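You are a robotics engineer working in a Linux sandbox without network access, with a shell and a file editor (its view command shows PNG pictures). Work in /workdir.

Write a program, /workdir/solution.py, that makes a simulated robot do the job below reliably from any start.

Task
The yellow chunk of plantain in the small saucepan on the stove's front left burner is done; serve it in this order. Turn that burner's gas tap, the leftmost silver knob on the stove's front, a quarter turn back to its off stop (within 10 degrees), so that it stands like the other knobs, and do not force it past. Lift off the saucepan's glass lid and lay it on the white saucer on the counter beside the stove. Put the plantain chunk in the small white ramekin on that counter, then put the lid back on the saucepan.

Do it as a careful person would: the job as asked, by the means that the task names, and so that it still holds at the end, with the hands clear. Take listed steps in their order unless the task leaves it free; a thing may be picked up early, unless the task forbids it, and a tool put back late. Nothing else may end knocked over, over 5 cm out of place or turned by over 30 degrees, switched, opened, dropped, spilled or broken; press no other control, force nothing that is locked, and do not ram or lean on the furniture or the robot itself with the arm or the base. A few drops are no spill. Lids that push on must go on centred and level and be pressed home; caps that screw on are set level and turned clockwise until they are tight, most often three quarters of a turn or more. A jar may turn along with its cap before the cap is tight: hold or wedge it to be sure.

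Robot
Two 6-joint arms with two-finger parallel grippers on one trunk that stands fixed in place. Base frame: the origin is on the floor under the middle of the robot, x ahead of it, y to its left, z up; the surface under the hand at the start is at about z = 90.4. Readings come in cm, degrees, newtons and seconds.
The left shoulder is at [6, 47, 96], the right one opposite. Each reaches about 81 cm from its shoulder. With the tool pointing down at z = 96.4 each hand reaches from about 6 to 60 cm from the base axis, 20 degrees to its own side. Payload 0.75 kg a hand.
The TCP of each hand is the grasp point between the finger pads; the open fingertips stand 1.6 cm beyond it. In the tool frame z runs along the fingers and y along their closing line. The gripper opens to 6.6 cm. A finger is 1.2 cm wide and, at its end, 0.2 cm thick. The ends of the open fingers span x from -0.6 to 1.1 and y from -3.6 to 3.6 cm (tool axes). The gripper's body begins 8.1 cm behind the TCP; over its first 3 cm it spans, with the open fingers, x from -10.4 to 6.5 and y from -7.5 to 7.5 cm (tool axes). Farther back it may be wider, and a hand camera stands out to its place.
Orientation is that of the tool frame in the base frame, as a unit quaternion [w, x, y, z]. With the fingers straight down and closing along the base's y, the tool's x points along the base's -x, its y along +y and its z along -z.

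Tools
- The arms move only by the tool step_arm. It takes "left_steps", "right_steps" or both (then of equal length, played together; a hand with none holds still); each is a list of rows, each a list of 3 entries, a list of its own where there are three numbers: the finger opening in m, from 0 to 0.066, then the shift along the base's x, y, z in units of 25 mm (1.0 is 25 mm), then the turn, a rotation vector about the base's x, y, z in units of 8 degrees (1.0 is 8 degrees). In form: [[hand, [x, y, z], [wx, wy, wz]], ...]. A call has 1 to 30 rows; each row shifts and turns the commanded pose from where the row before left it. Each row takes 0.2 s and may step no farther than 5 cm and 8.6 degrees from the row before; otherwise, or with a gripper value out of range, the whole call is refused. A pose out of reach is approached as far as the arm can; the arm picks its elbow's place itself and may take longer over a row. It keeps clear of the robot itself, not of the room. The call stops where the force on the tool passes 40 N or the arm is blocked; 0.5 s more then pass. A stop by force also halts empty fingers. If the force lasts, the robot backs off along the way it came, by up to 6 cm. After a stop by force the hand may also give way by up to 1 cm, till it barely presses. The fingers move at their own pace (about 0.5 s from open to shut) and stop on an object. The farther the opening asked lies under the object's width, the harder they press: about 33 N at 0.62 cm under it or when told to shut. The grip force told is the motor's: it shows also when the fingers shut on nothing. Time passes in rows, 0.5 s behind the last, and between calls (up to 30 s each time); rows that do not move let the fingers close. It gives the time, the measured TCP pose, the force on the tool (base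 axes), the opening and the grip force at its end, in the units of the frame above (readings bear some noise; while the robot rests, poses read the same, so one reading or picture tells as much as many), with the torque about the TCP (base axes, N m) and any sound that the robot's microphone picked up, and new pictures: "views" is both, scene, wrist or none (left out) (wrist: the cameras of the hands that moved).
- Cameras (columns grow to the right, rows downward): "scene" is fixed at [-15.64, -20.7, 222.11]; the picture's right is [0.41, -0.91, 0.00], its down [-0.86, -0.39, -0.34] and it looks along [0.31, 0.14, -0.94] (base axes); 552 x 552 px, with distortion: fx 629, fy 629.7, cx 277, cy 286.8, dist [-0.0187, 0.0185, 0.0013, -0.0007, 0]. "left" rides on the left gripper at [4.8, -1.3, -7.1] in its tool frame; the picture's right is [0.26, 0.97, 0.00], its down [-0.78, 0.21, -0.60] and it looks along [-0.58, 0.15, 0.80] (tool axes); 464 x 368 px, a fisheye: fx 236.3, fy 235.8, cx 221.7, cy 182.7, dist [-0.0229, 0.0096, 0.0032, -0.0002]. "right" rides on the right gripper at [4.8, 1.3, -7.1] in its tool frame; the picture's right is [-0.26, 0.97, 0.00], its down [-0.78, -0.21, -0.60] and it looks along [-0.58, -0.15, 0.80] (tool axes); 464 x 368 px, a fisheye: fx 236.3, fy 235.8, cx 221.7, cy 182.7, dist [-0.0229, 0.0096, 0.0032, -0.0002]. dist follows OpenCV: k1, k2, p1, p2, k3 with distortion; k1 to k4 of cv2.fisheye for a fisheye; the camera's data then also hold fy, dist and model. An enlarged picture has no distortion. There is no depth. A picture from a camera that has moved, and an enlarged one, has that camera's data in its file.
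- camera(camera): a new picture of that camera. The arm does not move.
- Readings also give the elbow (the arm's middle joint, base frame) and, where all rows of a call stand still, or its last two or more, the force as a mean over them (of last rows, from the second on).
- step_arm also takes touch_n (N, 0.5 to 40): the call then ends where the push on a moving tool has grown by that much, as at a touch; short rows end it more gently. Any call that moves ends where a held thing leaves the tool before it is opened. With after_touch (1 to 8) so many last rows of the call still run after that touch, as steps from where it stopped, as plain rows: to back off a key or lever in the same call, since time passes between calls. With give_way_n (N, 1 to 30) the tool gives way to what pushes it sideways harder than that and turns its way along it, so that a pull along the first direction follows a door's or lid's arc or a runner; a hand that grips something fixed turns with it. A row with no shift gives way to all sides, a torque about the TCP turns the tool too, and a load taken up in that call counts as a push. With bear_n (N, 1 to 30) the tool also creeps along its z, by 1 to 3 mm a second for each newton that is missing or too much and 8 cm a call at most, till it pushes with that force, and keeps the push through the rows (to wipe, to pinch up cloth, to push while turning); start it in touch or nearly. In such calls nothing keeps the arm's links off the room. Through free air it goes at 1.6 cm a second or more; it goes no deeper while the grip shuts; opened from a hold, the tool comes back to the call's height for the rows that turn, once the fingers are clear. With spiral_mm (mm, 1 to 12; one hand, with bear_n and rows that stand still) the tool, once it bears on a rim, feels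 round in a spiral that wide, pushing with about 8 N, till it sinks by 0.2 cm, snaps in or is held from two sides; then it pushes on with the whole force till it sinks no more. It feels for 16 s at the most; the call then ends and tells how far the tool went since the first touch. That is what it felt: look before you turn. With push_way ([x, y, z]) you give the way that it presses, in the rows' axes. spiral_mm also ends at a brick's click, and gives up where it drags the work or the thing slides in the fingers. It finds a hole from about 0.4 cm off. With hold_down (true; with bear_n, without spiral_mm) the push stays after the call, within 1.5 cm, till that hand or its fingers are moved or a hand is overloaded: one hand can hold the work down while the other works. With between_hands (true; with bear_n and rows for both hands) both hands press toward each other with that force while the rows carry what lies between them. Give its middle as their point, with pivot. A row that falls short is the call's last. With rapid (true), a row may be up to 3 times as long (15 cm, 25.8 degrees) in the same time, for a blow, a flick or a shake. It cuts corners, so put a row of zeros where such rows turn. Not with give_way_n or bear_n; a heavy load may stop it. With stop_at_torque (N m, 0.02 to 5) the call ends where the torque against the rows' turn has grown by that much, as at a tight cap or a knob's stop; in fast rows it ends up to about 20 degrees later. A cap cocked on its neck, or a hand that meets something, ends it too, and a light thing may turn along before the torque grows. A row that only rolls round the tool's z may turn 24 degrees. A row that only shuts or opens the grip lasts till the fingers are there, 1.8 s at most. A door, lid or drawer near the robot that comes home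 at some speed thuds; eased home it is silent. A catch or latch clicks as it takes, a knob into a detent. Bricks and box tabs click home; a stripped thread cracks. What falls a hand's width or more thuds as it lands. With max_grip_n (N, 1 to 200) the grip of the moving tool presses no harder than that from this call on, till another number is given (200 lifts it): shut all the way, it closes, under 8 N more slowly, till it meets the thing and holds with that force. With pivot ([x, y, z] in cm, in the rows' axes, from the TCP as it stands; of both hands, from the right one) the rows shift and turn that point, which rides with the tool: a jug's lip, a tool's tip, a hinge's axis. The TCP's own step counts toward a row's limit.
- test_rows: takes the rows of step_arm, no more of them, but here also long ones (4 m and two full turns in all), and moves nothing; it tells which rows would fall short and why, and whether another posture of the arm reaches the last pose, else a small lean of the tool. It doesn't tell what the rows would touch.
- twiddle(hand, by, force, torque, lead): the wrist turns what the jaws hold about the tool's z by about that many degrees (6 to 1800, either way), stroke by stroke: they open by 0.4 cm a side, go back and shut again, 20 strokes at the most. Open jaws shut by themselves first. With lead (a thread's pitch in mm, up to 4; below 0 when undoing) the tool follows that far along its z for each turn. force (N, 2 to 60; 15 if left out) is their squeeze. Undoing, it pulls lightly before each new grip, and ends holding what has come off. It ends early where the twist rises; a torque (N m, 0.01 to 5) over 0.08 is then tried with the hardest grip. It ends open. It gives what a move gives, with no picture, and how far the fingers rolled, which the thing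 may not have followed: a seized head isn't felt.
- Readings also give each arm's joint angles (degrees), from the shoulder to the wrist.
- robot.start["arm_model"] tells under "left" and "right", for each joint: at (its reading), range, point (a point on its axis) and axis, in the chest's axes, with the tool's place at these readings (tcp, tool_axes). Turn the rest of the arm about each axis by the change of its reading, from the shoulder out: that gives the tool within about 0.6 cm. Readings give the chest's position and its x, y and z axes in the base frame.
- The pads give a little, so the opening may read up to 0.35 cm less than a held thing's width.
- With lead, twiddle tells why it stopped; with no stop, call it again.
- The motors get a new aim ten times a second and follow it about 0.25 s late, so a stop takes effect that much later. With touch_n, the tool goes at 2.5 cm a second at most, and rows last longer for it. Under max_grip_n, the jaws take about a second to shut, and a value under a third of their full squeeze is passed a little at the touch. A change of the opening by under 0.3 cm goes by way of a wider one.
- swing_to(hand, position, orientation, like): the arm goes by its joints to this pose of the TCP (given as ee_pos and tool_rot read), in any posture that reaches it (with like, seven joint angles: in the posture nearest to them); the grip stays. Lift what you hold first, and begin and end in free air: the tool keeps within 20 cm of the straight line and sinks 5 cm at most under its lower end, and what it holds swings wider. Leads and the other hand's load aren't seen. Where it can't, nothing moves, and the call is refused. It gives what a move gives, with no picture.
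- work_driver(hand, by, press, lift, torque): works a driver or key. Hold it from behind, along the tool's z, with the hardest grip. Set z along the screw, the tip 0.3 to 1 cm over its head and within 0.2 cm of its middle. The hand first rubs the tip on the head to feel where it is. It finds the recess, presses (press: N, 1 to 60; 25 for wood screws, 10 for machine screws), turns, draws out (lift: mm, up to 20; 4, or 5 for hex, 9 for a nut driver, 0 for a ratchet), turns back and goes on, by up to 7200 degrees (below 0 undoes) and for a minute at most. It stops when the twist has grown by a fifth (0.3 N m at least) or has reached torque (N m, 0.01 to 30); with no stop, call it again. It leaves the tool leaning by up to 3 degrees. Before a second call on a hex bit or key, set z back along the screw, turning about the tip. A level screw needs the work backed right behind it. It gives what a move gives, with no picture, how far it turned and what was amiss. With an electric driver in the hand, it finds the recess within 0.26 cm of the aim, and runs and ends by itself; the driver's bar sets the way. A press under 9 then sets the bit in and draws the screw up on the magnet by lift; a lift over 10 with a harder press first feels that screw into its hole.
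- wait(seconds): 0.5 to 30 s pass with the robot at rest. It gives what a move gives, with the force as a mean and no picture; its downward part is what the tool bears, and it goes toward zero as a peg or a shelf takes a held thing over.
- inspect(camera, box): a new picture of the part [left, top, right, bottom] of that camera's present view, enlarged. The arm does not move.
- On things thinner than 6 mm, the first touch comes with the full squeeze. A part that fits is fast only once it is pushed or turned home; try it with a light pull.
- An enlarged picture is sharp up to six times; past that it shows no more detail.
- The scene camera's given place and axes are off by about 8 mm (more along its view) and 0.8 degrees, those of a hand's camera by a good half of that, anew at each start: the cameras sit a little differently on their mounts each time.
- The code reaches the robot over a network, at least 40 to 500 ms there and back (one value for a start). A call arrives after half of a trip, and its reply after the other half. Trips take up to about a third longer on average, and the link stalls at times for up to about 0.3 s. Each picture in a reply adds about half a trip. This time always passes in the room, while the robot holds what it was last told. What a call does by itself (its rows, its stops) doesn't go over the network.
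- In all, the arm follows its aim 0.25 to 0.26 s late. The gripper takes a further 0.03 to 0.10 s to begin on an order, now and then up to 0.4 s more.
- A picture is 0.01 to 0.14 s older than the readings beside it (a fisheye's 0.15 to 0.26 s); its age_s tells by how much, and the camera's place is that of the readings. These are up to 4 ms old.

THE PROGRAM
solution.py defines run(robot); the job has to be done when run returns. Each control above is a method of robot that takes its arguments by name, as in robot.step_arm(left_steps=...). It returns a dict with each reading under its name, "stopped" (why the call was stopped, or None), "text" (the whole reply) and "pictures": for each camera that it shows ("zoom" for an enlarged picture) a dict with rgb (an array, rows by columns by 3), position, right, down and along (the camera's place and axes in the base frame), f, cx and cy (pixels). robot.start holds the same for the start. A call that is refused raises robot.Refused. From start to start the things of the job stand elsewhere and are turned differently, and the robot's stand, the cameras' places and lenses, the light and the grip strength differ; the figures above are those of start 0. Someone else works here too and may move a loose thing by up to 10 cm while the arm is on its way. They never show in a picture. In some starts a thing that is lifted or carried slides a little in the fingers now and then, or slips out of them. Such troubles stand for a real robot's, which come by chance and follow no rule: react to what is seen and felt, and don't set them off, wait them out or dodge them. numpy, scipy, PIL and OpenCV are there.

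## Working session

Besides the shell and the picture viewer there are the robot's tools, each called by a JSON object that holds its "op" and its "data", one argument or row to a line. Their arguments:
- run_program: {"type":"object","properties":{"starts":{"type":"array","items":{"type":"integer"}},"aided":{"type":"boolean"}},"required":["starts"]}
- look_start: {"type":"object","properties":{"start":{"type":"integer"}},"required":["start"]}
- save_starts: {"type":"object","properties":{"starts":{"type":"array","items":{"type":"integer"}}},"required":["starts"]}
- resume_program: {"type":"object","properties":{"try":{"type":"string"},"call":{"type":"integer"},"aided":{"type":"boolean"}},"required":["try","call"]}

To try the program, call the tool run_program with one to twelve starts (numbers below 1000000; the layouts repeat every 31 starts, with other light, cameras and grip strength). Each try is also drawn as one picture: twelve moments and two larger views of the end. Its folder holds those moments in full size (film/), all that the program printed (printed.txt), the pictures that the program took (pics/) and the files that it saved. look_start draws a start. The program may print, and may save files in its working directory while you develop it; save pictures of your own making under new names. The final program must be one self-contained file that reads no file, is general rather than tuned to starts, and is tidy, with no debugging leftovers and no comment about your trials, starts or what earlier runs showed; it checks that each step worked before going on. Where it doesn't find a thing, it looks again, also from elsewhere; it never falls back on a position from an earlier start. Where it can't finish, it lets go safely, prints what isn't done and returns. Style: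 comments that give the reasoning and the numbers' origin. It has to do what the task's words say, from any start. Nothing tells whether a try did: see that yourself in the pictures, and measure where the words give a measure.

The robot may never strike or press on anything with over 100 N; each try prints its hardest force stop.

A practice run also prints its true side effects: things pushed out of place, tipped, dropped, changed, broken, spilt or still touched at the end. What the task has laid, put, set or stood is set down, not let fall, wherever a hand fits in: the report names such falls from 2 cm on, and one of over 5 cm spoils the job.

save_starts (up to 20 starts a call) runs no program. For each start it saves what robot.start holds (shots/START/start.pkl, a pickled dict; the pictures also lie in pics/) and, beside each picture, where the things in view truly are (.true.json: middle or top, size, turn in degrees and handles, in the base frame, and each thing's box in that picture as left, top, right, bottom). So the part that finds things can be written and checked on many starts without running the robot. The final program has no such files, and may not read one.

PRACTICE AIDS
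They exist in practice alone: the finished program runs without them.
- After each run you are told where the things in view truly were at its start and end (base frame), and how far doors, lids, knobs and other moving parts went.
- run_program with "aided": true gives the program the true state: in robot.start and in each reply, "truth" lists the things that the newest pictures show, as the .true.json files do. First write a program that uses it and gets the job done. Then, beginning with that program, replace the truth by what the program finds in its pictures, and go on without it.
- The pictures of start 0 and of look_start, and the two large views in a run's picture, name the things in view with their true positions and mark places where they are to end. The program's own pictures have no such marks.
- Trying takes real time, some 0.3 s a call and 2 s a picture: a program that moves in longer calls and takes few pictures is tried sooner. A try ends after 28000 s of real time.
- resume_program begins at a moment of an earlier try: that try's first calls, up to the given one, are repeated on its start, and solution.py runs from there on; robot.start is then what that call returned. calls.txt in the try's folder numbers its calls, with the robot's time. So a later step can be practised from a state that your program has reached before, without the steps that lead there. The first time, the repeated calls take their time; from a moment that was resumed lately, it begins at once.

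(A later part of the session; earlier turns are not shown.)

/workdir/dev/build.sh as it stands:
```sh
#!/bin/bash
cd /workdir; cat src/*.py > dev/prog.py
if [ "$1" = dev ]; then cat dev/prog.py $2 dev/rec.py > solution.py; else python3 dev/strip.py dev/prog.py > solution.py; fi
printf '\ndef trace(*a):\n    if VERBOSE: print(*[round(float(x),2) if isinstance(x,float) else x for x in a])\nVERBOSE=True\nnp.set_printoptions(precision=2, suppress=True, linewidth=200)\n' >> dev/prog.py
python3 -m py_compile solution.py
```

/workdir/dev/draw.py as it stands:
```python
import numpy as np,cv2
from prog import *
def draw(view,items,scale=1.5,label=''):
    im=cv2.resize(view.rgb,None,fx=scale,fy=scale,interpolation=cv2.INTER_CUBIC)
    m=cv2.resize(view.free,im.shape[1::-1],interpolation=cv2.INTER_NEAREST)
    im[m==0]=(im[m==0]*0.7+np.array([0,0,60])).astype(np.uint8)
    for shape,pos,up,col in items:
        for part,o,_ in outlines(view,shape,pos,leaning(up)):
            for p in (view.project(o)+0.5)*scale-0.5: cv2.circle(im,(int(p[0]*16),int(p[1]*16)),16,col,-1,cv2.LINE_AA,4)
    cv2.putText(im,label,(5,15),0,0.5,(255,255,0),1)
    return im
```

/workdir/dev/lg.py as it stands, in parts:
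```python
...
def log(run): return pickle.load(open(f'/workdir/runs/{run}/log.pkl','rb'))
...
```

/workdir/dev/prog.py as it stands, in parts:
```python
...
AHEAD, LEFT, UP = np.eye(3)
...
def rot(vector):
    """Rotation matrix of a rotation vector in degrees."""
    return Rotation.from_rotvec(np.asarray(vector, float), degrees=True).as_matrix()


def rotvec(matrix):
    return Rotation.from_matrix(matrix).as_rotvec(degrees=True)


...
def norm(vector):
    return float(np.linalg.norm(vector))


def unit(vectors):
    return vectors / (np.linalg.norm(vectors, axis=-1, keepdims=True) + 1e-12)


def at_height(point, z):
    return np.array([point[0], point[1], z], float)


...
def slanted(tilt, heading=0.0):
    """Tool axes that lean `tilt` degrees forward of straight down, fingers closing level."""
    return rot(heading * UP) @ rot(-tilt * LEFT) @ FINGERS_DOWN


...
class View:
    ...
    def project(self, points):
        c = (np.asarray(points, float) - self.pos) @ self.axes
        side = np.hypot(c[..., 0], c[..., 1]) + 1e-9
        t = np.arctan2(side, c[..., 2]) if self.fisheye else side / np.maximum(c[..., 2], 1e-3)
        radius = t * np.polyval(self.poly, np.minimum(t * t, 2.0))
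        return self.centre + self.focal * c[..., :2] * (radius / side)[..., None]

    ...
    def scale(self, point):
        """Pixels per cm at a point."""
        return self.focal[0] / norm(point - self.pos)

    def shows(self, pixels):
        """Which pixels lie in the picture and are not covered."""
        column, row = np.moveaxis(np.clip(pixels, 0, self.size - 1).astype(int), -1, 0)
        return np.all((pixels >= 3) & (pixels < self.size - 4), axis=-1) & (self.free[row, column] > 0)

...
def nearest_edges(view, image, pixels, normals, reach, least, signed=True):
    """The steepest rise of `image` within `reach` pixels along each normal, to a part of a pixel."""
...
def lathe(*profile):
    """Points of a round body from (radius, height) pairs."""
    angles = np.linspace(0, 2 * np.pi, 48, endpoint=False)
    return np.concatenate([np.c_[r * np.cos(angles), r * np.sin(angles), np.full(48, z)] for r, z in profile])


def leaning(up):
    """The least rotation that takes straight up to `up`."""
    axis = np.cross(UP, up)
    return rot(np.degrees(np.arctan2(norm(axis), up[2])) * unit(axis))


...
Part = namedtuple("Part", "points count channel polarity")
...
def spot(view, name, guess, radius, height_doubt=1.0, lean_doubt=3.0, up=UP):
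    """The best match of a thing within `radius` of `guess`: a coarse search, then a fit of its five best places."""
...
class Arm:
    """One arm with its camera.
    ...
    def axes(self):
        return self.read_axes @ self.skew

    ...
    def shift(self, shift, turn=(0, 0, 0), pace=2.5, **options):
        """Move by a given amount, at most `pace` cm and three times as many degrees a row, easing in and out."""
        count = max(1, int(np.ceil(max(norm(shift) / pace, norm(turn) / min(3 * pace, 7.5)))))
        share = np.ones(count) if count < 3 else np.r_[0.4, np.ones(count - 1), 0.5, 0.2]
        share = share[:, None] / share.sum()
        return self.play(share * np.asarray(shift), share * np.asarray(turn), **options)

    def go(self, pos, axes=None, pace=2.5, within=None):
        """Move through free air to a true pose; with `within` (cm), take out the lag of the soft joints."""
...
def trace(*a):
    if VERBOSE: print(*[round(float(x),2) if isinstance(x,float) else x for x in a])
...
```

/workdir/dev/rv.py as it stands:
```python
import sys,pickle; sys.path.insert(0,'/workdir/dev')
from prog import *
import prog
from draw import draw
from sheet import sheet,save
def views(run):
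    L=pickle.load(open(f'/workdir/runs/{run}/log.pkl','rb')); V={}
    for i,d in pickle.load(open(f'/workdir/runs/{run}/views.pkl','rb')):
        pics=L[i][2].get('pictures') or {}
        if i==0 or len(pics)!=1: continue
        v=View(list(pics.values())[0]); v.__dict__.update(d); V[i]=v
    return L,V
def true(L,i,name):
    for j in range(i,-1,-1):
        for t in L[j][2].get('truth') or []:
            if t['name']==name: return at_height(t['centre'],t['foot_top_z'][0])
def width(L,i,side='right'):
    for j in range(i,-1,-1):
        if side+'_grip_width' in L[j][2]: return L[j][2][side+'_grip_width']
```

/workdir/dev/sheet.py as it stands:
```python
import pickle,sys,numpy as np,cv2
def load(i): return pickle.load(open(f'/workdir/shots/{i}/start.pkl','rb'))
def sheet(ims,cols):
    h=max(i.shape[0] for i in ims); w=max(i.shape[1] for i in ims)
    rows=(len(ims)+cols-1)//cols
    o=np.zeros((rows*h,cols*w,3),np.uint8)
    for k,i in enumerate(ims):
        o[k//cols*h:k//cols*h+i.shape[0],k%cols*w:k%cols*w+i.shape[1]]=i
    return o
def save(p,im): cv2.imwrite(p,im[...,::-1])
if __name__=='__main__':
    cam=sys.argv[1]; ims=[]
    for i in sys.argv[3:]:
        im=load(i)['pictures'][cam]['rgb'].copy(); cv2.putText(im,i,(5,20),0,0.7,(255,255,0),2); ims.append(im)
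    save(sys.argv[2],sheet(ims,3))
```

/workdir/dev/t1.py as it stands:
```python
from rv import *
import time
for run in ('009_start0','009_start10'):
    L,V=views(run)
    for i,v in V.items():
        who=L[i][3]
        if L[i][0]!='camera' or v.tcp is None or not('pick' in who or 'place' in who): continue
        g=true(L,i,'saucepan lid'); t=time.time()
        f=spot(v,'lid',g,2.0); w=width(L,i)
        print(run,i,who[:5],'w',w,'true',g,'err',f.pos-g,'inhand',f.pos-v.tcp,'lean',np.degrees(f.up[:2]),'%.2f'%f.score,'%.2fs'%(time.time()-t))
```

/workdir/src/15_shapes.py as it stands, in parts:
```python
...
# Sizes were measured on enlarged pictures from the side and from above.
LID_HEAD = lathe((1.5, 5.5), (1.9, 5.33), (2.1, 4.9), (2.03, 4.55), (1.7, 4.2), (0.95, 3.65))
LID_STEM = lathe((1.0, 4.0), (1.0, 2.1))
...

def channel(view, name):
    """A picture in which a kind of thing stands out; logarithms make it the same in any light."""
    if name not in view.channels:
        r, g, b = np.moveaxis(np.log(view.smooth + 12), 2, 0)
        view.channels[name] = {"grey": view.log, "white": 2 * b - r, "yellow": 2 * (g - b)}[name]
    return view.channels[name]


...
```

View /workdir/dev/a.png

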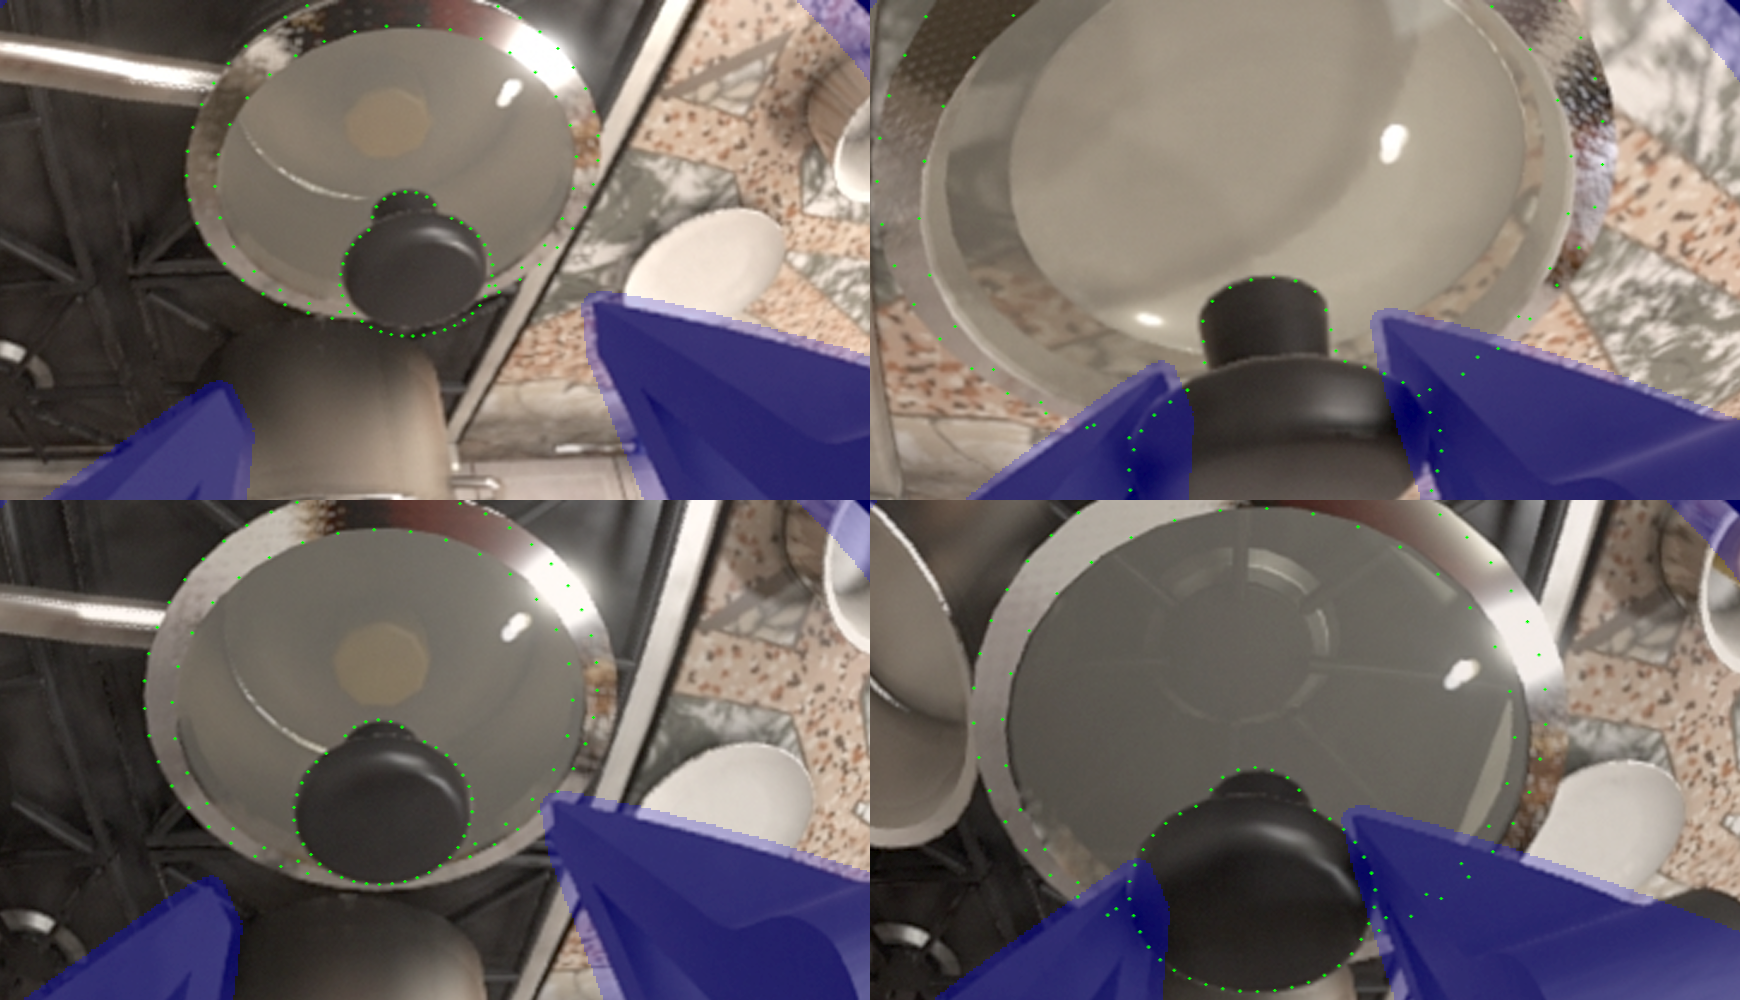

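```bash
cd /workdir/dev; cat > cal_lid.py <<'E'
from rv import *
from scipy.sparse import lil_matrix
groups={'009_start0':[[5,8],[33,36,39],[63,92,95],[119],'h',[13,18,21,23],[45,51,54,56],[100,105,108,111]],
        '009_start10':[[5,7],[28,31,34],[56,85,90],[117],'h',[12,16,18,20],[39,44,47,49],[96,101,104,107]]}
obs=[];G=[]
for run,gs in groups.items():
    L,V=views(run); held=False
    for g in gs:
        if g=='h': held=True; continue
        fs=[spot(V[i],'lid',true(L,i,'saucepan lid'),2.0) for i in g]
        for i,f in zip(g,fs): obs.append(dict(v=V[i],g=len(G),held=held,x=np.r_[f.pos,rotvec(leaning(f.up))[:2]],name=(run,i),true=true(L,i,'saucepan lid')))
        G.append(held)
prof=np.array([(1.5,5.5),(1.9,5.33),(2.1,4.9),(2.03,4.55),(1.7,4.2),(0.95,3.65)])
def shape(s):
    hr,hz,sr,sz,oR,oz,iR,iz,ob=s
    return (Part(lathe(*[(r*hr,5.5-(5.5-z)*hz) for r,z in prof]),40,'grey',-1),Part(lathe((sr,4.0),(sr,sz)),24,'grey',-1),
            Part(lathe((oR,oz),(oR,ob)),64,'grey',0),Part(lathe((iR,iz)),64,'grey',0))
s=np.array([1,1,1.0,2.1,6.9,0.3,5.9,0.85,0.0]); s0=s.copy()
def idx(view,part,pos,turn,sh):
    # silhouette vertices (indices) so the shape can be re-evaluated
    P=pos+part.points@turn.T; px=view.project(P); h=cv2.convexHull(px.astype(np.float32),returnPoints=False).ravel()
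    a=px[h]; al=unit(np.roll(a,-1,0)-np.roll(a,1,0)); n=np.stack([al[:,1],-al[:,0]],1); n*=np.sign(((a.mean(0)-a)*n).sum())
    ok=view.shows(a)
    for o in sh:
        if o.polarity<0 and o is not part:
            hull=cv2.convexHull(view.project(pos+o.points@turn.T).astype(np.float32))
            ok&=np.array([cv2.pointPolygonTest(hull,tuple(p),True)<-2 for p in a])
    return h[ok],a[ok],n[ok]
for reach in (0.5,0.5,0.4,0.4,0.3,0.3,0.2,0.15):
    sh=shape(s)
    for o in obs:
        o['t']=[]; v=o['v']; turn=rot([*o['x'][3:],0])
        for k,p in enumerate(sh):
            h,a,n=idx(v,p,o['x'][:3],turn,sh)
            if len(h)==0: continue
            e,good=nearest_edges(v,v.log,a,n*(p.polarity or 1),max(2,reach*v.scale(o['x'][:3])),0.015,p.polarity!=0)
            o['t'].append((k,h[good],e[good],n[good]))
    def res(z,split=False):
        sh=shape(z[:9]); X=z[9:].reshape(-1,5); r=[]; own=[]
        for j,(o,x) in enumerate(zip(obs,X)):
            turn=rot([x[3],x[4],0]); tol=max(0.8,0.06*o['v'].scale(o['x'][:3]))
            for k,h,e,n in o['t']:
                r.append(((o['v'].project(x[:3]+sh[k].points[h]@turn.T)-e)*n).sum(1)/tol); own.append(([j],k,len(h)))
            r.append(x[3:]/4); own.append(([j],-1,2))
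            if j and obs[j-1]['g']==o['g']:
                p=obs[j-1]; d=x-X[j-1]
                if o['held']: d[:3]-=o['v'].tcp-p['v'].tcp
                r.append(np.r_[d[:3]/0.05,d[3:]/0.5]); own.append(([j-1,j],-1,5))
        r.append((z[:9]-s0)/[.05,.1,.1,.3,.3,.3,.3,.3,.2]); own.append(([],-1,9))
        return (r,own) if split else np.concatenate(r)
    z=np.r_[s,np.ravel([o['x'] for o in obs])]
    r,own=res(z,True); S=lil_matrix((sum(len(a) for a in r),len(z))); S[:,:9]=1; c=0
    for js,k,n in own:
        for j in js: S[c:c+n,9+5*j:14+5*j]=1
        c+=n
    z=least_squares(res,z,jac_sparsity=S,loss='soft_l1',max_nfev=25,x_scale=np.r_[np.full(9,.1),np.tile([.1,.1,.1,1,1],len(obs))]).x
    s=z[:9]
    for o,x in zip(obs,z[9:].reshape(-1,5)): o['x']=x
    r,own=res(z,True)
    print(reach,s,[round(float(np.mean(np.abs(np.concatenate([a for a,w in zip(r,own) if w[1]==k]))<1)),2) for k in range(4)],flush=True)
for o in obs: print(o['name'],o['held'],o['x'][:3]-o['true'],o['x'][:3]-o['v'].tcp,o['x'][3:])
ims=[]
for o in obs:
    if o['name'] in(('009_start0',5),('009_start0',54),('009_start10',7),('009_start10',104)):
        im=draw(o['v'],[(shape(s),o['x'][:3],rot([*o['x'][3:],0])@UP,(0,255,0))],2.4,''); im=np.clip(255*(im/255.)**0.7,0,255).astype(np.uint8); ims.append(im[:500,130:1000])
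save('/workdir/dev/a.png',sheet(ims,2))
E
time python3 cal_lid.py
```

```text
0.5 [0.99 1.01 1.02 2.26 7.03 0.57 5.97 1.07 1.12] [0.81, 0.98, 0.45, 0.54]
0.5 [0.99 0.97 1.03 2.3  6.98 1.05 5.95 1.13 0.95] [0.86, 0.99, 0.5, 0.6]
0.4 [0.98 1.01 1.03 2.29 6.95 0.94 5.94 1.1  0.95] [0.88, 0.99, 0.61, 0.67]
0.4 [0.98 1.   1.03 2.3  6.93 0.95 5.92 1.11 0.95] [0.89, 0.99, 0.63, 0.68]
0.3 [0.98 1.02 1.03 2.29 6.92 0.94 5.92 1.08 0.89] [0.89, 1.0, 0.69, 0.71]
0.3 [0.98 1.02 1.03 2.29 6.92 0.95 5.92 1.09 0.91] [0.89, 1.0, 0.69, 0.72]
0.2 [0.98 1.01 1.03 2.3  6.93 0.93 5.92 1.09 0.93] [0.93, 1.0, 0.75, 0.76]
0.15 [0.98 1.01 1.03 2.3  6.93 0.92 5.93 1.09 0.93] [0.94, 1.0, 0.8, 0.79]
('009_start0', 5) False [0.28 0.24 0.42] [  4.25   1.98 -12.09] [ 0.87 -1.89]
('009_start0', 8) False [0.18 0.25 0.38] [ 1.64  0.83 -8.73] [ 1.01 -1.83]
('009_start0', 33) False [-0.07  0.54  0.43] [ 2.23  3.29 -8.95] [ 1.7 -0.6]
('009_start0', 36) False [0.   0.62 0.44] [  2.48   3.43 -12.34] [ 1.54 -0.51]
('009_start0', 39) False [-0.06  0.55  0.41] [ 1.05  1.47 -8.03] [ 1.72 -0.65]
('009_start0', 63) False [0.1  0.44 0.64] [ 2.52  2.16 -9.68] [-0.02 -0.21]
('009_start0', 92) False [0.15 0.46 0.72] [  3.32   2.8  -12.53] [-0.34  0.09]
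('009_start0', 95) False [0.08 0.38 0.65] [ 1.42  1.29 -8.17] [-0.18 -0.43]
('009_start0', 119) False [0.25 0.25 0.39] [  3.62   1.46 -10.35] [ 1.16 -1.89]
('009_start0', 13) True [0.04 0.22 0.41] [-0.08 -0.03 -5.6 ] [ 0.71 -0.87]
('009_start0', 18) True [-0.1   0.52  0.37] [ 0.01  0.07 -5.62] [ 2.28 -0.84]
('009_start0', 21) True [-0.12  0.54  0.45] [ 0.02  0.08 -5.61] [ 2.49 -0.94]
('009_start0', 23) True [-0.13  0.48  0.36] [ 0.    0.05 -5.61] [ 2.22 -0.84]
('009_start0', 45) True [-0.12  0.51  0.42] [-0.12 -0.13 -4.41] [ 1.49 -0.32]
('009_start0', 51) True [0.   0.37 0.51] [-0.1  -0.03 -4.37] [ 2.47 -1.79]
('009_start0', 54) True [0.03 0.47 0.6 ] [-0.06 -0.01 -4.37] [ 2.67 -2.12]
('009_start0', 56) True [0.07 0.42 0.47] [-0.07 -0.03 -4.4 ] [ 2.34 -2.06]
('009_start0', 100) True [0.01 0.29 0.51] [-0.04 -0.11 -4.75] [-0.02 -0.69]
('009_start0', 105) True [0.03 0.14 0.39] [-0.06 -0.11 -4.76] [-0.44 -0.59]
('009_start0', 108) True [0.08 0.15 0.49] [-0.04 -0.05 -4.76] [ 0.17 -0.74]
('009_start0', 111) True [0.   0.16 0.52] [-0.04 -0.09 -4.76] [-0.01 -0.89]
('009_start10', 5) False [-0.61  0.12 -0.03] [  1.43   0.77 -13.51] [1.33 2.3 ]
('009_start10', 7) False [-0.45  0.04 -0.14] [ 0.87  0.31 -9.31] [1.39 2.34]
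('009_start10', 28) False [-0.36 -0.71 -0.02] [  0.82   1.59 -10.53] [-0.39  2.97]
('009_start10', 31) False [-0.54 -0.71 -0.02] [  1.06   1.66 -13.4 ] [-0.73  3.27]
('009_start10', 34) False [-0.32 -0.74 -0.05] [ 0.96  0.74 -9.12] [-0.51  3.08]
('009_start10', 56) False [-0.21 -0.26  0.68] [  1.36   1.29 -10.24] [4.76 1.22]
('009_start10', 85) False [-0.36 -0.28  0.6 ] [  1.57   1.42 -13.2 ] [4.7  1.35]
('009_start10', 90) False [-0.15 -0.31  0.72] [ 0.89  0.81 -8.38] [4.74 1.31]
('009_start10', 117) False [-0.8   0.23  0.09] [  0.76   1.31 -18.11] [1.09 2.21]
('009_start10', 12) True [-0.26 -0.04  0.01] [ 0.17  0.21 -4.87] [1.22 2.68]
('009_start10', 16) True [-0.14 -0.52  0.02] [ 0.04  0.33 -4.86] [0.38 2.76]
('009_start10', 18) True [-0.1  -0.57 -0.05] [ 0.02  0.31 -4.86] [0.1  2.97]
('009_start10', 20) True [-0.05 -0.62  0.05] [ 0.01  0.29 -4.86] [-0.15  2.98]
('009_start10', 39) True [-0.07 -0.68  0.18] [ 0.04  0.25 -4.51] [-0.78  3.09]
('009_start10', 44) True [-0.09 -0.47 -0.08] [ 0.16  0.27 -4.52] [0.3 2.7]
('009_start10', 47) True [-0.   -0.55  0.05] [ 0.22  0.26 -4.51] [0.22 1.82]
('009_start10', 49) True [ 0.01 -0.49  0.09] [ 0.22  0.28 -4.5 ] [0.49 1.67]
('009_start10', 96) True [ 0.03 -0.22  0.73] [-0.19  0.41 -5.37] [5.44 0.96]
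('009_start10', 101) True [-0.08  0.18  0.8 ] [-0.    0.47 -5.39] [ 5.68 -0.71]
('009_start10', 104) True [-0.04  0.25  1.04] [ 0.05  0.53 -5.38] [ 6.33 -1.21]
('009_start10', 107) True [-0.08  0.17  0.84] [ 0.02  0.51 -5.38] [ 6.15 -1.06]
real	0m25.585s
user	0m25.446s
sys	0m0.298s
```

View /workdir/dev/a.png

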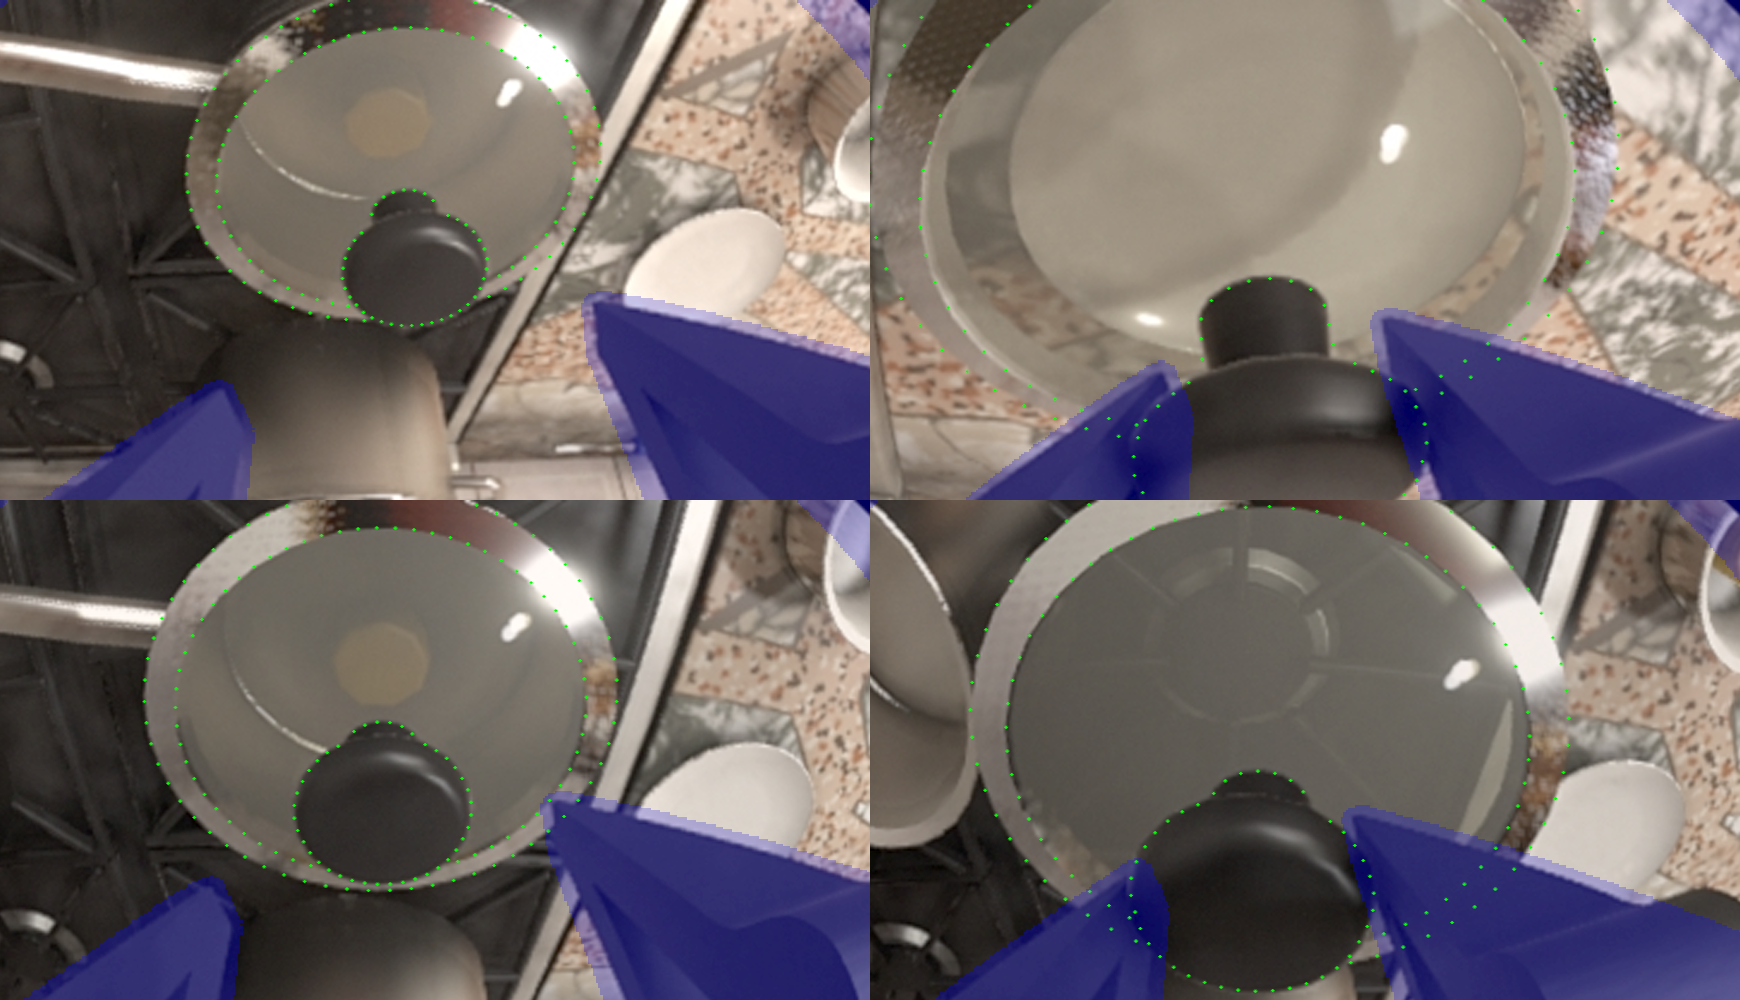

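```bash
cd /workdir; python3 - <<'E'
s=open('src/15_shapes.py').read()
a=s.index('LID_HEAD = lathe'); b=s.index('def channel')
s=s[:a]+'''LID_HEAD = lathe((1.47, 5.5), (1.86, 5.33), (2.06, 4.9), (1.99, 4.54), (1.67, 4.19), (0.95, 3.63))
LID_STEM = lathe((1.03, 4.0), (1.03, 2.3))
SHAPES = {
    "lid": (Part(LID_HEAD, 40, "grey", -1),
            Part(LID_STEM, 24, "grey", -1),
            Part(lathe((6.93, 0.93)), 48, "grey", 0),
            Part(lathe((5.93, 1.09)), 48, "grey", 0)),
    "saucepan": (Part(lathe((6.8, 0.75)), 64, "grey", 0),),
    "saucer": (Part(lathe((7.0, 1.7)), 64, "white", 1),),
    "ramekin": (Part(lathe((4.85, 4.85)), 64, "white", 1),),
    "plantain": (Part(lathe((1.6, 3.4), (1.8, 3.0), (1.8, 0.4), (1.6, 0.0)), 40, "yellow", 1),),
}


'''+s[b:]
open('src/15_shapes.py','w').write(s)
E
dev/build.sh dev; cd dev; python3 t1.py | cut -c5-200 | awk '{$1="";print}' | sed 's/true \[[^]]*\]//' | head -60; cat > t2.py <<'E'
from rv import *
ims=[]
for run,ii in (('009_start0',(67,69)),('009_start10',range(57,66))):
    L,V=views(run)
    for i in ii:
        if i not in V: continue
        v=V[i]; g=at_height(true(L,i,'fried plantain chunk'),100.3); f=spot(v,'saucepan',g,2.0); print(f,g)
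        im=draw(v,[(SHAPES['saucepan'],f.pos,f.up,(0,255,0))],2.2,'')
        im=np.clip(255*(im/255.)**0.7,0,255).astype(np.uint8)
        ims.append(im[:560,130:950])
save('/workdir/dev/a.png',sheet(ims[:4],2))
E
python3 t2.py
```

```text
 5 pick> w 6.61  err [0.26 0.24 0.45] inhand [ 4.23 1.98 -12.06] lean [-1.82 -0.81] 0.72 0.15s
 8 pick> w 6.61  err [0.18 0.26 0.38] inhand [ 1.64 0.84 -8.73] lean [-1.8 -0.99] 0.76 0.15s
 11 pick> w 4.16  err [0.12 0.2 0.26] inhand [ 0.02 0.02 -5.6 ] lean [-1.81 -1.14] 0.73 0.15s
 13 pick> w 4.16  err [0.04 0.21 0.41] inhand [-0.08 -0.04 -5.6 ] lean [-0.82 -0.6 ] 0.70 0.15s
 18 place w 4.16  err [-0.1 0.52 0.38] inhand [ 0.01 0.07 -5.61] lean [-0.93 -2.42] 0.69 0.15s
 21 place w 4.16  err [-0.11 0.55 0.44] inhand [ 0.03 0.09 -5.62] lean [-1.05 -2.49] 0.69 0.16s
 23 place w 4.16  err [-0.14 0.48 0.36] inhand [-0.01 0.05 -5.61] lean [-0.77 -2.23] 0.69 0.15s
 30 place w 4.16  err [-0.07 0.49 0.36] inhand [ 0.01 0.07 -5.6 ] lean [-1. -2.48] 0.66 0.16s
 33 place w 6.57  err [-0.08 0.51 0.44] inhand [ 2.22 3.26 -8.94] lean [-0.51 -1.46] 0.84 0.16s
 36 pick> w 6.57  err [0.01 0.6 0.44] inhand [ 2.49 3.41 -12.34] lean [-0.62 -1.25] 0.82 0.15s
 39 pick> w 6.57  err [-0.07 0.53 0.42] inhand [ 1.04 1.45 -8.02] lean [-0.73 -1.53] 0.79 0.17s
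 43 pick> w 3.77  err [-0.13 0.54 0.29] inhand [-0.09 -0.08 -4.42] lean [-0.52 -1.99] 0.69 0.16s
 45 pick> w 3.77  err [-0.13 0.5 0.43] inhand [-0.13 -0.14 -4.4 ] lean [-0.09 -1.61] 0.68 0.17s
 51 place w 3.77  err [-0.03 0.39 0.47] inhand [-0.13 -0.01 -4.41] lean [-0.77 -2.28] 0.62 0.18s
 54 place w 3.77  err [0.06 0.47 0.59] inhand [-0.03 -0.01 -4.38] lean [-2.42 -2.51] 0.58 0.18s
 56 place w 3.77  err [0.07 0.42 0.46] inhand [-0.07 -0.03 -4.41] lean [-1.61 -2.01] 0.61 0.17s
 60 place w 3.77  err [-0.01 0.38 0.38] inhand [-0.18 -0.13 -4.41] lean [-0.06 -0.61] 0.63 0.17s
 63 place w 6.59  err [0.11 0.42 0.63] inhand [ 2.53 2.14 -9.69] lean [-0.32 0.34] 0.80 0.16s
 92 pick> w 6.61  err [0.14 0.45 0.74] inhand [ 3.31 2.79 -12.51] lean [0.12 0.4 ] 0.78 0.16s
 95 pick> w 6.61  err [0.07 0.37 0.64] inhand [ 1.41 1.28 -8.18] lean [-0.3 0.35] 0.78 0.18s
 98 pick> w 3.86  err [-0.07 0.36 0.45] inhand [-0.06 -0.09 -4.77] lean [-0.31 0.06] 0.63 0.18s
 100 pick> w 3.86  err [0.03 0.29 0.52] inhand [-0.02 -0.11 -4.74] lean [-1.08 -0. ] 0.55 0.18s
 105 place w 3.86  err [0.03 0.14 0.4 ] inhand [-0.06 -0.11 -4.75] lean [-0.4 0.5] 0.71 0.18s
 108 place w 3.86  err [0.08 0.15 0.49] inhand [-0.04 -0.05 -4.76] lean [-0.89 -0.23] 0.69 0.18s
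 111 place w 3.86  err [0.01 0.17 0.52] inhand [-0.03 -0.08 -4.76] lean [-0.84 0.13] 0.68 0.18s
 116 place w 3.86  err [0.07 0.22 0.41] inhand [-0.01 -0.03 -4.76] lean [-0.97 -0.38] 0.68 0.18s
 119 place w 6.59  err [0.23 0.23 0.4 ] inhand [ 3.6 1.44 -10.34] lean [-1.72 -0.99] 0.80 0.17s
 5 pick> w 6.59  err [-0.63 0.11 0.01] inhand [ 1.41 0.76 -13.47] lean [ 2.41 -1.33] 0.90 0.17s
 7 pick> w 6.59  err [-0.45 0.04 -0.13] inhand [ 0.87 0.31 -9.3 ] lean [ 2.33 -1.41] 0.87 0.17s
 10 pick> w 3.97  err [-0.27 -0.15 -0.11] inhand [ 0.2 0.22 -4.86] lean [ 2.16 -1.42] 0.80 0.17s
 12 pick> w 3.97  err [-0.26 -0.04 0.02] inhand [ 0.17 0.21 -4.86] lean [ 2.57 -1.23] 0.80 0.17s
 16 place w 3.97  err [-0.14 -0.51 0.03] inhand [ 0.04 0.34 -4.85] lean [ 2.8 -0.52] 0.80 0.17s
 18 place w 3.97  err [-0.1 -0.56 -0.05] inhand [ 0.02 0.32 -4.86] lean [ 3.08 -0.26] 0.82 0.17s
 20 place w 3.97  err [-0.05 -0.63 0.07] inhand [ 0.01 0.28 -4.84] lean [2.94 0.15] 0.80 0.19s
 25 place w 3.97  err [-0.02 -0.68 -0.05] inhand [ 0.04 0.28 -4.85] lean [2.75 0.14] 0.78 0.19s
 28 place w 6.58  err [-0.35 -0.72 -0.04] inhand [ 0.83 1.58 -10.55] lean [2.99 0.63] 0.79 0.18s
 31 pick> w 6.58  err [-0.55 -0.72 0.01] inhand [ 1.05 1.65 -13.37] lean [3.3 0.81] 0.79 0.17s
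 34 pick> w 6.58  err [-0.32 -0.76 -0.04] inhand [ 0.96 0.72 -9.11] lean [2.93 0.66] 0.76 0.18s
 37 pick> w 3.92  err [ 0.03 -0.67 -0.06] inhand [ 0.08 0.31 -4.51] lean [2.59 0.34] 0.79 0.20s
 39 pick> w 3.92  err [-0.07 -0.69 0.19] inhand [ 0.04 0.24 -4.5 ] lean [3.17 1. ] 0.82 0.18s
 44 place w 3.92  err [-0.08 -0.46 -0.06] inhand [ 0.17 0.28 -4.5 ] lean [ 2.31 -0.65] 0.75 0.18s
 47 place w 3.92  err [ 0. -0.56 0.06] inhand [ 0.22 0.25 -4.5 ] lean [ 1.62 -0.08] 0.73 0.17s
 49 place w 3.92  err [ 0.02 -0.5 0.09] inhand [ 0.23 0.27 -4.5 ] lean [ 1.47 -0.33] 0.70 0.16s
 53 place w 3.92  err [ 0.06 -0.52 0.12] inhand [ 0.24 0.35 -4.49] lean [ 1.44 -1.57] 0.71 0.17s
 56 place w 6.61  err [-0.24 -0.25 0.7 ] inhand [ 1.33 1.3 -10.22] lean [ 1.5 -4.95] 0.76 0.18s
 85 pick> w 6.59  err [-0.36 -0.28 0.62] inhand [ 1.57 1.42 -13.18] lean [ 1.24 -4.79] 0.70 0.19s
 90 pick> w 6.59  err [-0.15 -0.3 0.74] inhand [ 0.89 0.82 -8.36] lean [ 1.12 -4.95] 0.74 0.19s
 94 pick> w 4.12  err [ 0.06 -0.3 0.85] inhand [-0.13 0.44 -5.39] lean [ 0.86 -5.59] 0.69 0.17s
 96 pick> w 4.12  err [ 0.02 -0.22 0.73] inhand [-0.2 0.41 -5.37] lean [ 1.41 -5.44] 0.75 0.18s
 101 place w 4.06  err [-0.08 0.17 0.8 ] inhand [-0. 0.46 -5.39] lean [-0.76 -5.58] 0.80 0.17s
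 104 place w 4.06  err [-0.03 0.26 1.04] inhand [ 0.06 0.54 -5.38] lean [-1.44 -6.46] 0.78 0.17s
 107 place w 4.06  err [-0.08 0.17 0.84] inhand [ 0.02 0.51 -5.38] lean [-0.99 -6.1 ] 0.82 0.17s
 114 place w 4.06  err [-0.11 0.17 0.83] inhand [-0. 0.48 -5.38] lean [-0.96 -5.89] 0.80 0.17s
 117 place w 6.58  err [-0.8 0.22 0.08] inhand [ 0.76 1.3 -18.12] lean [ 2.2 -1.02] 0.89 0.15s
Sighting(pos=array([ 43.6 , -30.59, 100.38]), up=array([-0.04, -0.  ,  1.  ]), score=np.float64(0.8528879468686112)) [ 43.5 -30.8 100.3]
Sighting(pos=array([ 43.47, -30.65, 100.29]), up=array([-0.04, -0.01,  1.  ]), score=np.float64(0.8373008839521627)) [ 43.5 -30.8 100.3]
Sighting(pos=array([ 42.86, -35.65, 100.27]), up=array([ 0.04, -0.02,  1.  ]), score=np.float64(0.8911542837541988)) [ 43.4 -35.7 100.3]
Sighting(pos=array([ 43.11, -35.76, 100.08]), up=array([ 0.03, -0.02,  1.  ]), score=np.float64(0.7919743101475603)) [ 43.4 -35.7 100.3]
```

View /workdir/dev/a.png

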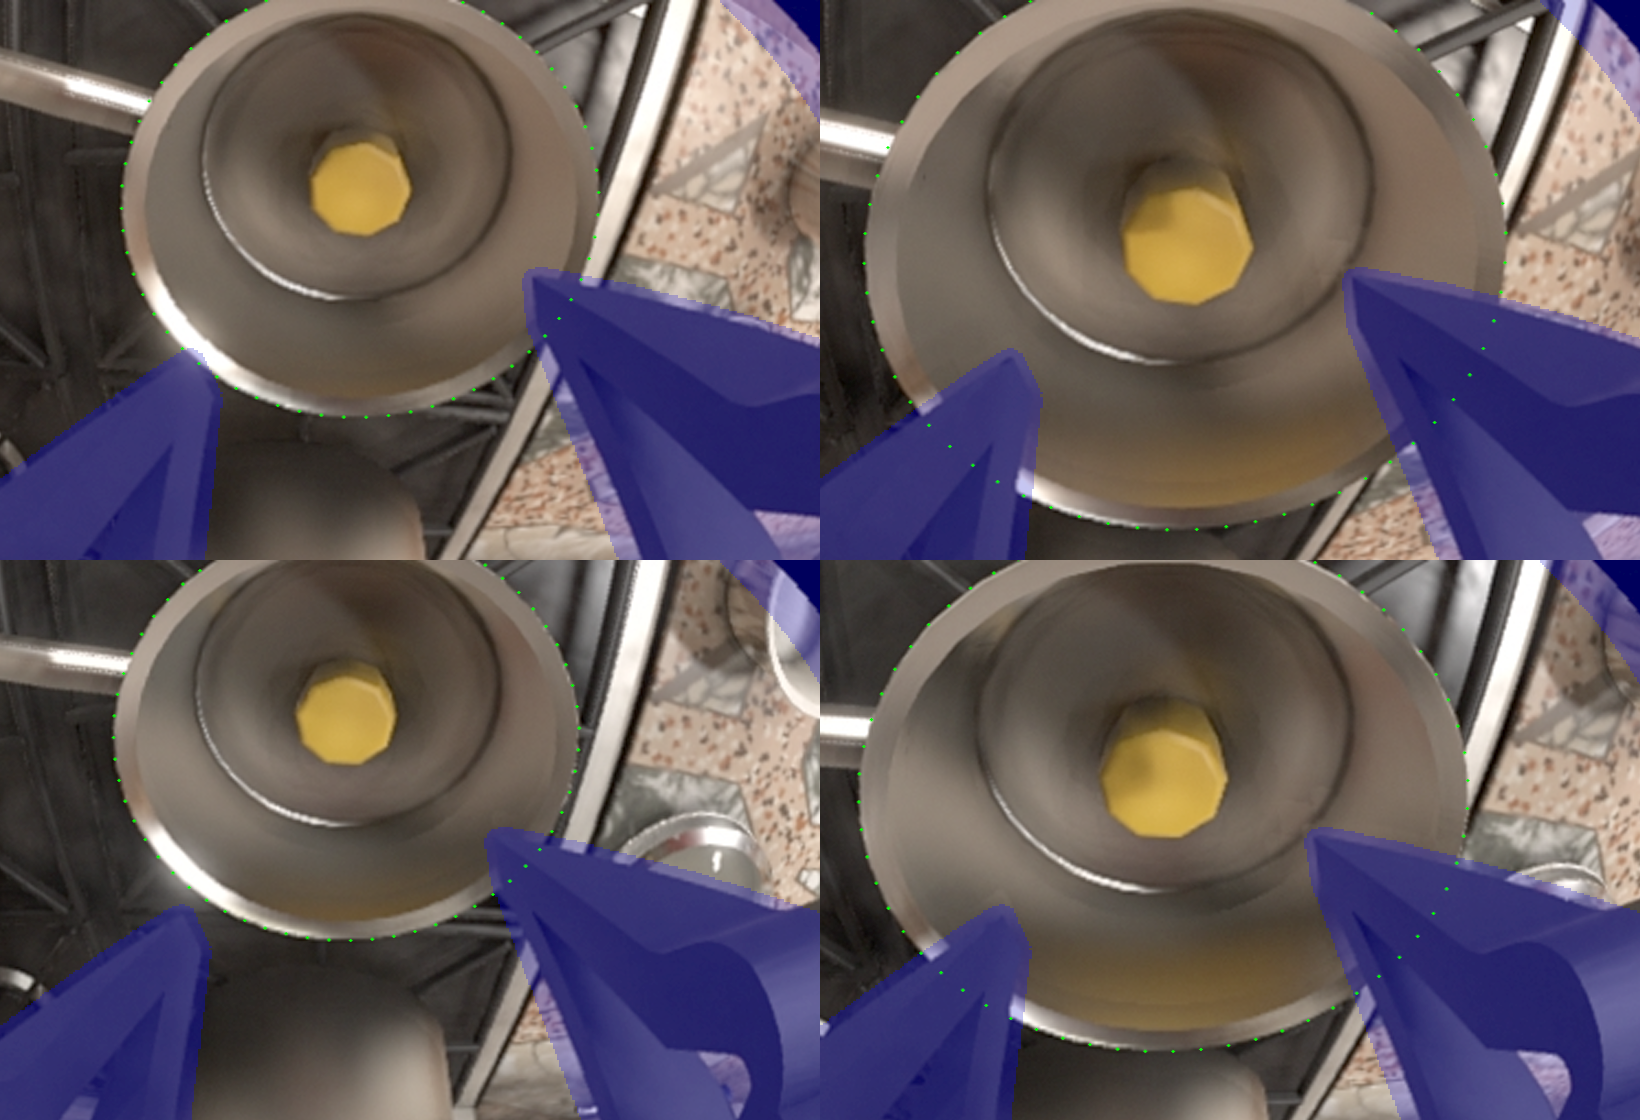

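```bash
cd /workdir; python3 dev/lg.py rows 009_start0 64 86; python3 - <<'E'
import sys; sys.path.insert(0,'dev')
from lg import *
D=[]
for run in ('009_start0','009_start10'):
    for n,k,r,who in log(run):
        if n=='step_arm': D.append((r['right_joint angles'][3],np.linalg.norm(r['right_wrist_force']),run))
for lo,hi in ((10,25),(25,35),(35,45),(45,55),(55,65),(65,80),(80,130)):
    x=[d[1] for d in D if lo<=d[0]<hi]
    if x: print(lo,hi,len(x),np.round(np.max(x),1))
E
```

```text
64 r go d [0.   0.   6.58] w0 p [51.79, -5.88, 109.99] F [-12.6, -11.7, -6.3] g 6.59 0.0 
65 r go d [ -8.29 -24.92  -1.99] w28 p [43.93, -30.65, 107.55] F [15.4, 8.5, 5.1] g 6.59 0.0 
66 r go d [-0.43 -0.15  0.45] w1 p [43.39, -30.88, 107.97] F [15.5, 8.0, 6.9] g 6.59 0.0 
68 r go d [ 0.11  0.08 -4.97] w1 p [43.3, -30.93, 103.23] F [15.9, 7.8, 5.7] g 6.59 0.1 
70 r grip d [0. 0. 0.] w0 p [43.27, -30.95, 103.15] F [9.0, 3.4, -0.8] g 5.38 0.1 
71 r close_in d [ 0.89  0.68 -6.82] w0 p [44.02, -30.48, 97.77] F [3.5, 0.3, 7.7] g 5.38 0.0 
72 r close_in d [ 0.03  0.05 -0.34] w0 p [43.99, -30.36, 97.35] F [3.7, 0.3, 6.9] g 5.38 0.0 
74 r grip d [0. 0. 0.] w0 p [43.92, -30.34, 97.16] F [-0.5, -1.3, 3.7] g 3.39 9.6 
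75 r go d [0.   0.   8.34] w0 p [44.08, -30.27, 103.73] F [-0.5, -0.4, -9.5] g 3.39 9.9 
76 r go d [-8.84 26.51  1.77] w32 p [35.34, -3.8, 106.65] F [-14.5, -22.6, -13.0] g 3.39 9.8 
77 r go d [ 1.56  2.5  -2.65] w2 p [36.86, -1.32, 104.0] F [-16.6, -25.0, -12.3] g 3.39 10.0 
79 r go d [ 0.04  0.02 -4.  ] w0 p [37.0, -1.08, 98.11] F [19.4, 28.3, 6.7] g 3.39 9.8 
80 r go d [-0.1  -0.22  1.89] w2 p [36.89, -1.24, 100.04] F [18.1, 26.7, 8.0] g 3.39 9.8 
82 r close_in d [-0.08  0.41 -5.58] w0 p [36.69, -1.23, 94.74] F [15.3, 21.9, 3.3] g 3.39 10.3 
83 r close_in d [ 0.09  0.28 -0.2 ] w0 p [36.63, -1.16, 94.8] F [-6.0, -9.7, -6.3] g 3.39 10.0 
84 r grip d [0. 0. 0.] w0 p [36.58, -1.02, 94.84] F [0.5, -2.0, -2.1] g 4.24 0.0 
85 r shift d [-0.67 -1.01  7.91] w0 p [36.21, -1.58, 102.22] F [-3.1, -6.6, -9.9] g 4.24 0.2 
10 25 4 23.2
25 35 3 37.6
35 45 24 37.1
45 55 16 35.0
55 65 9 32.0
65 80 17 28.2
80 130 97 20.6
```

```bash
cd /workdir; cat > dev/x_probe2.py <<'E'

def run(robot):
    for side, sgn in (('right',-1),('left',1)):
        arm = Arm(robot, side)
        h = -sgn*50
        ax = slanted(35, h); fwd = rot(h*UP) @ AHEAD
        for W in (54, 56, 57.5, 58.7, 59.5):
            dz = 24.0
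            wrist = arm.shoulder + np.sqrt(W*W-dz*dz)*fwd + dz*UP
            p = wrist + 20*ax[:,2]
            arm.go(p - 4*fwd + 4*UP if W==54 else arm.pos, ax)
            out = []
            for d in (0*UP, -3*fwd, 0*UP, -2.5*UP, 0*UP):
                st = arm.shift(p + d - arm.pos, rotvec(ax@arm.axes.T), pace=1.0)
                out.append('%.0f/%.1f%s%s' % (norm(arm.reading[side+'_wrist_force']), norm(p+d-arm.pos), ' STOP' if st else '', ' OOR' if 'out of reach' in arm.reading['text'] else ''))
            trace(side, W, 'elbow', arm.reading[side+'_joint angles'][3], out)
        arm.go(arm.pos - 10*fwd + 8*UP); arm.go(arm.home, slanted(0))
E
dev/build.sh dev dev/x_probe2.py
```

```text
(no output)
```

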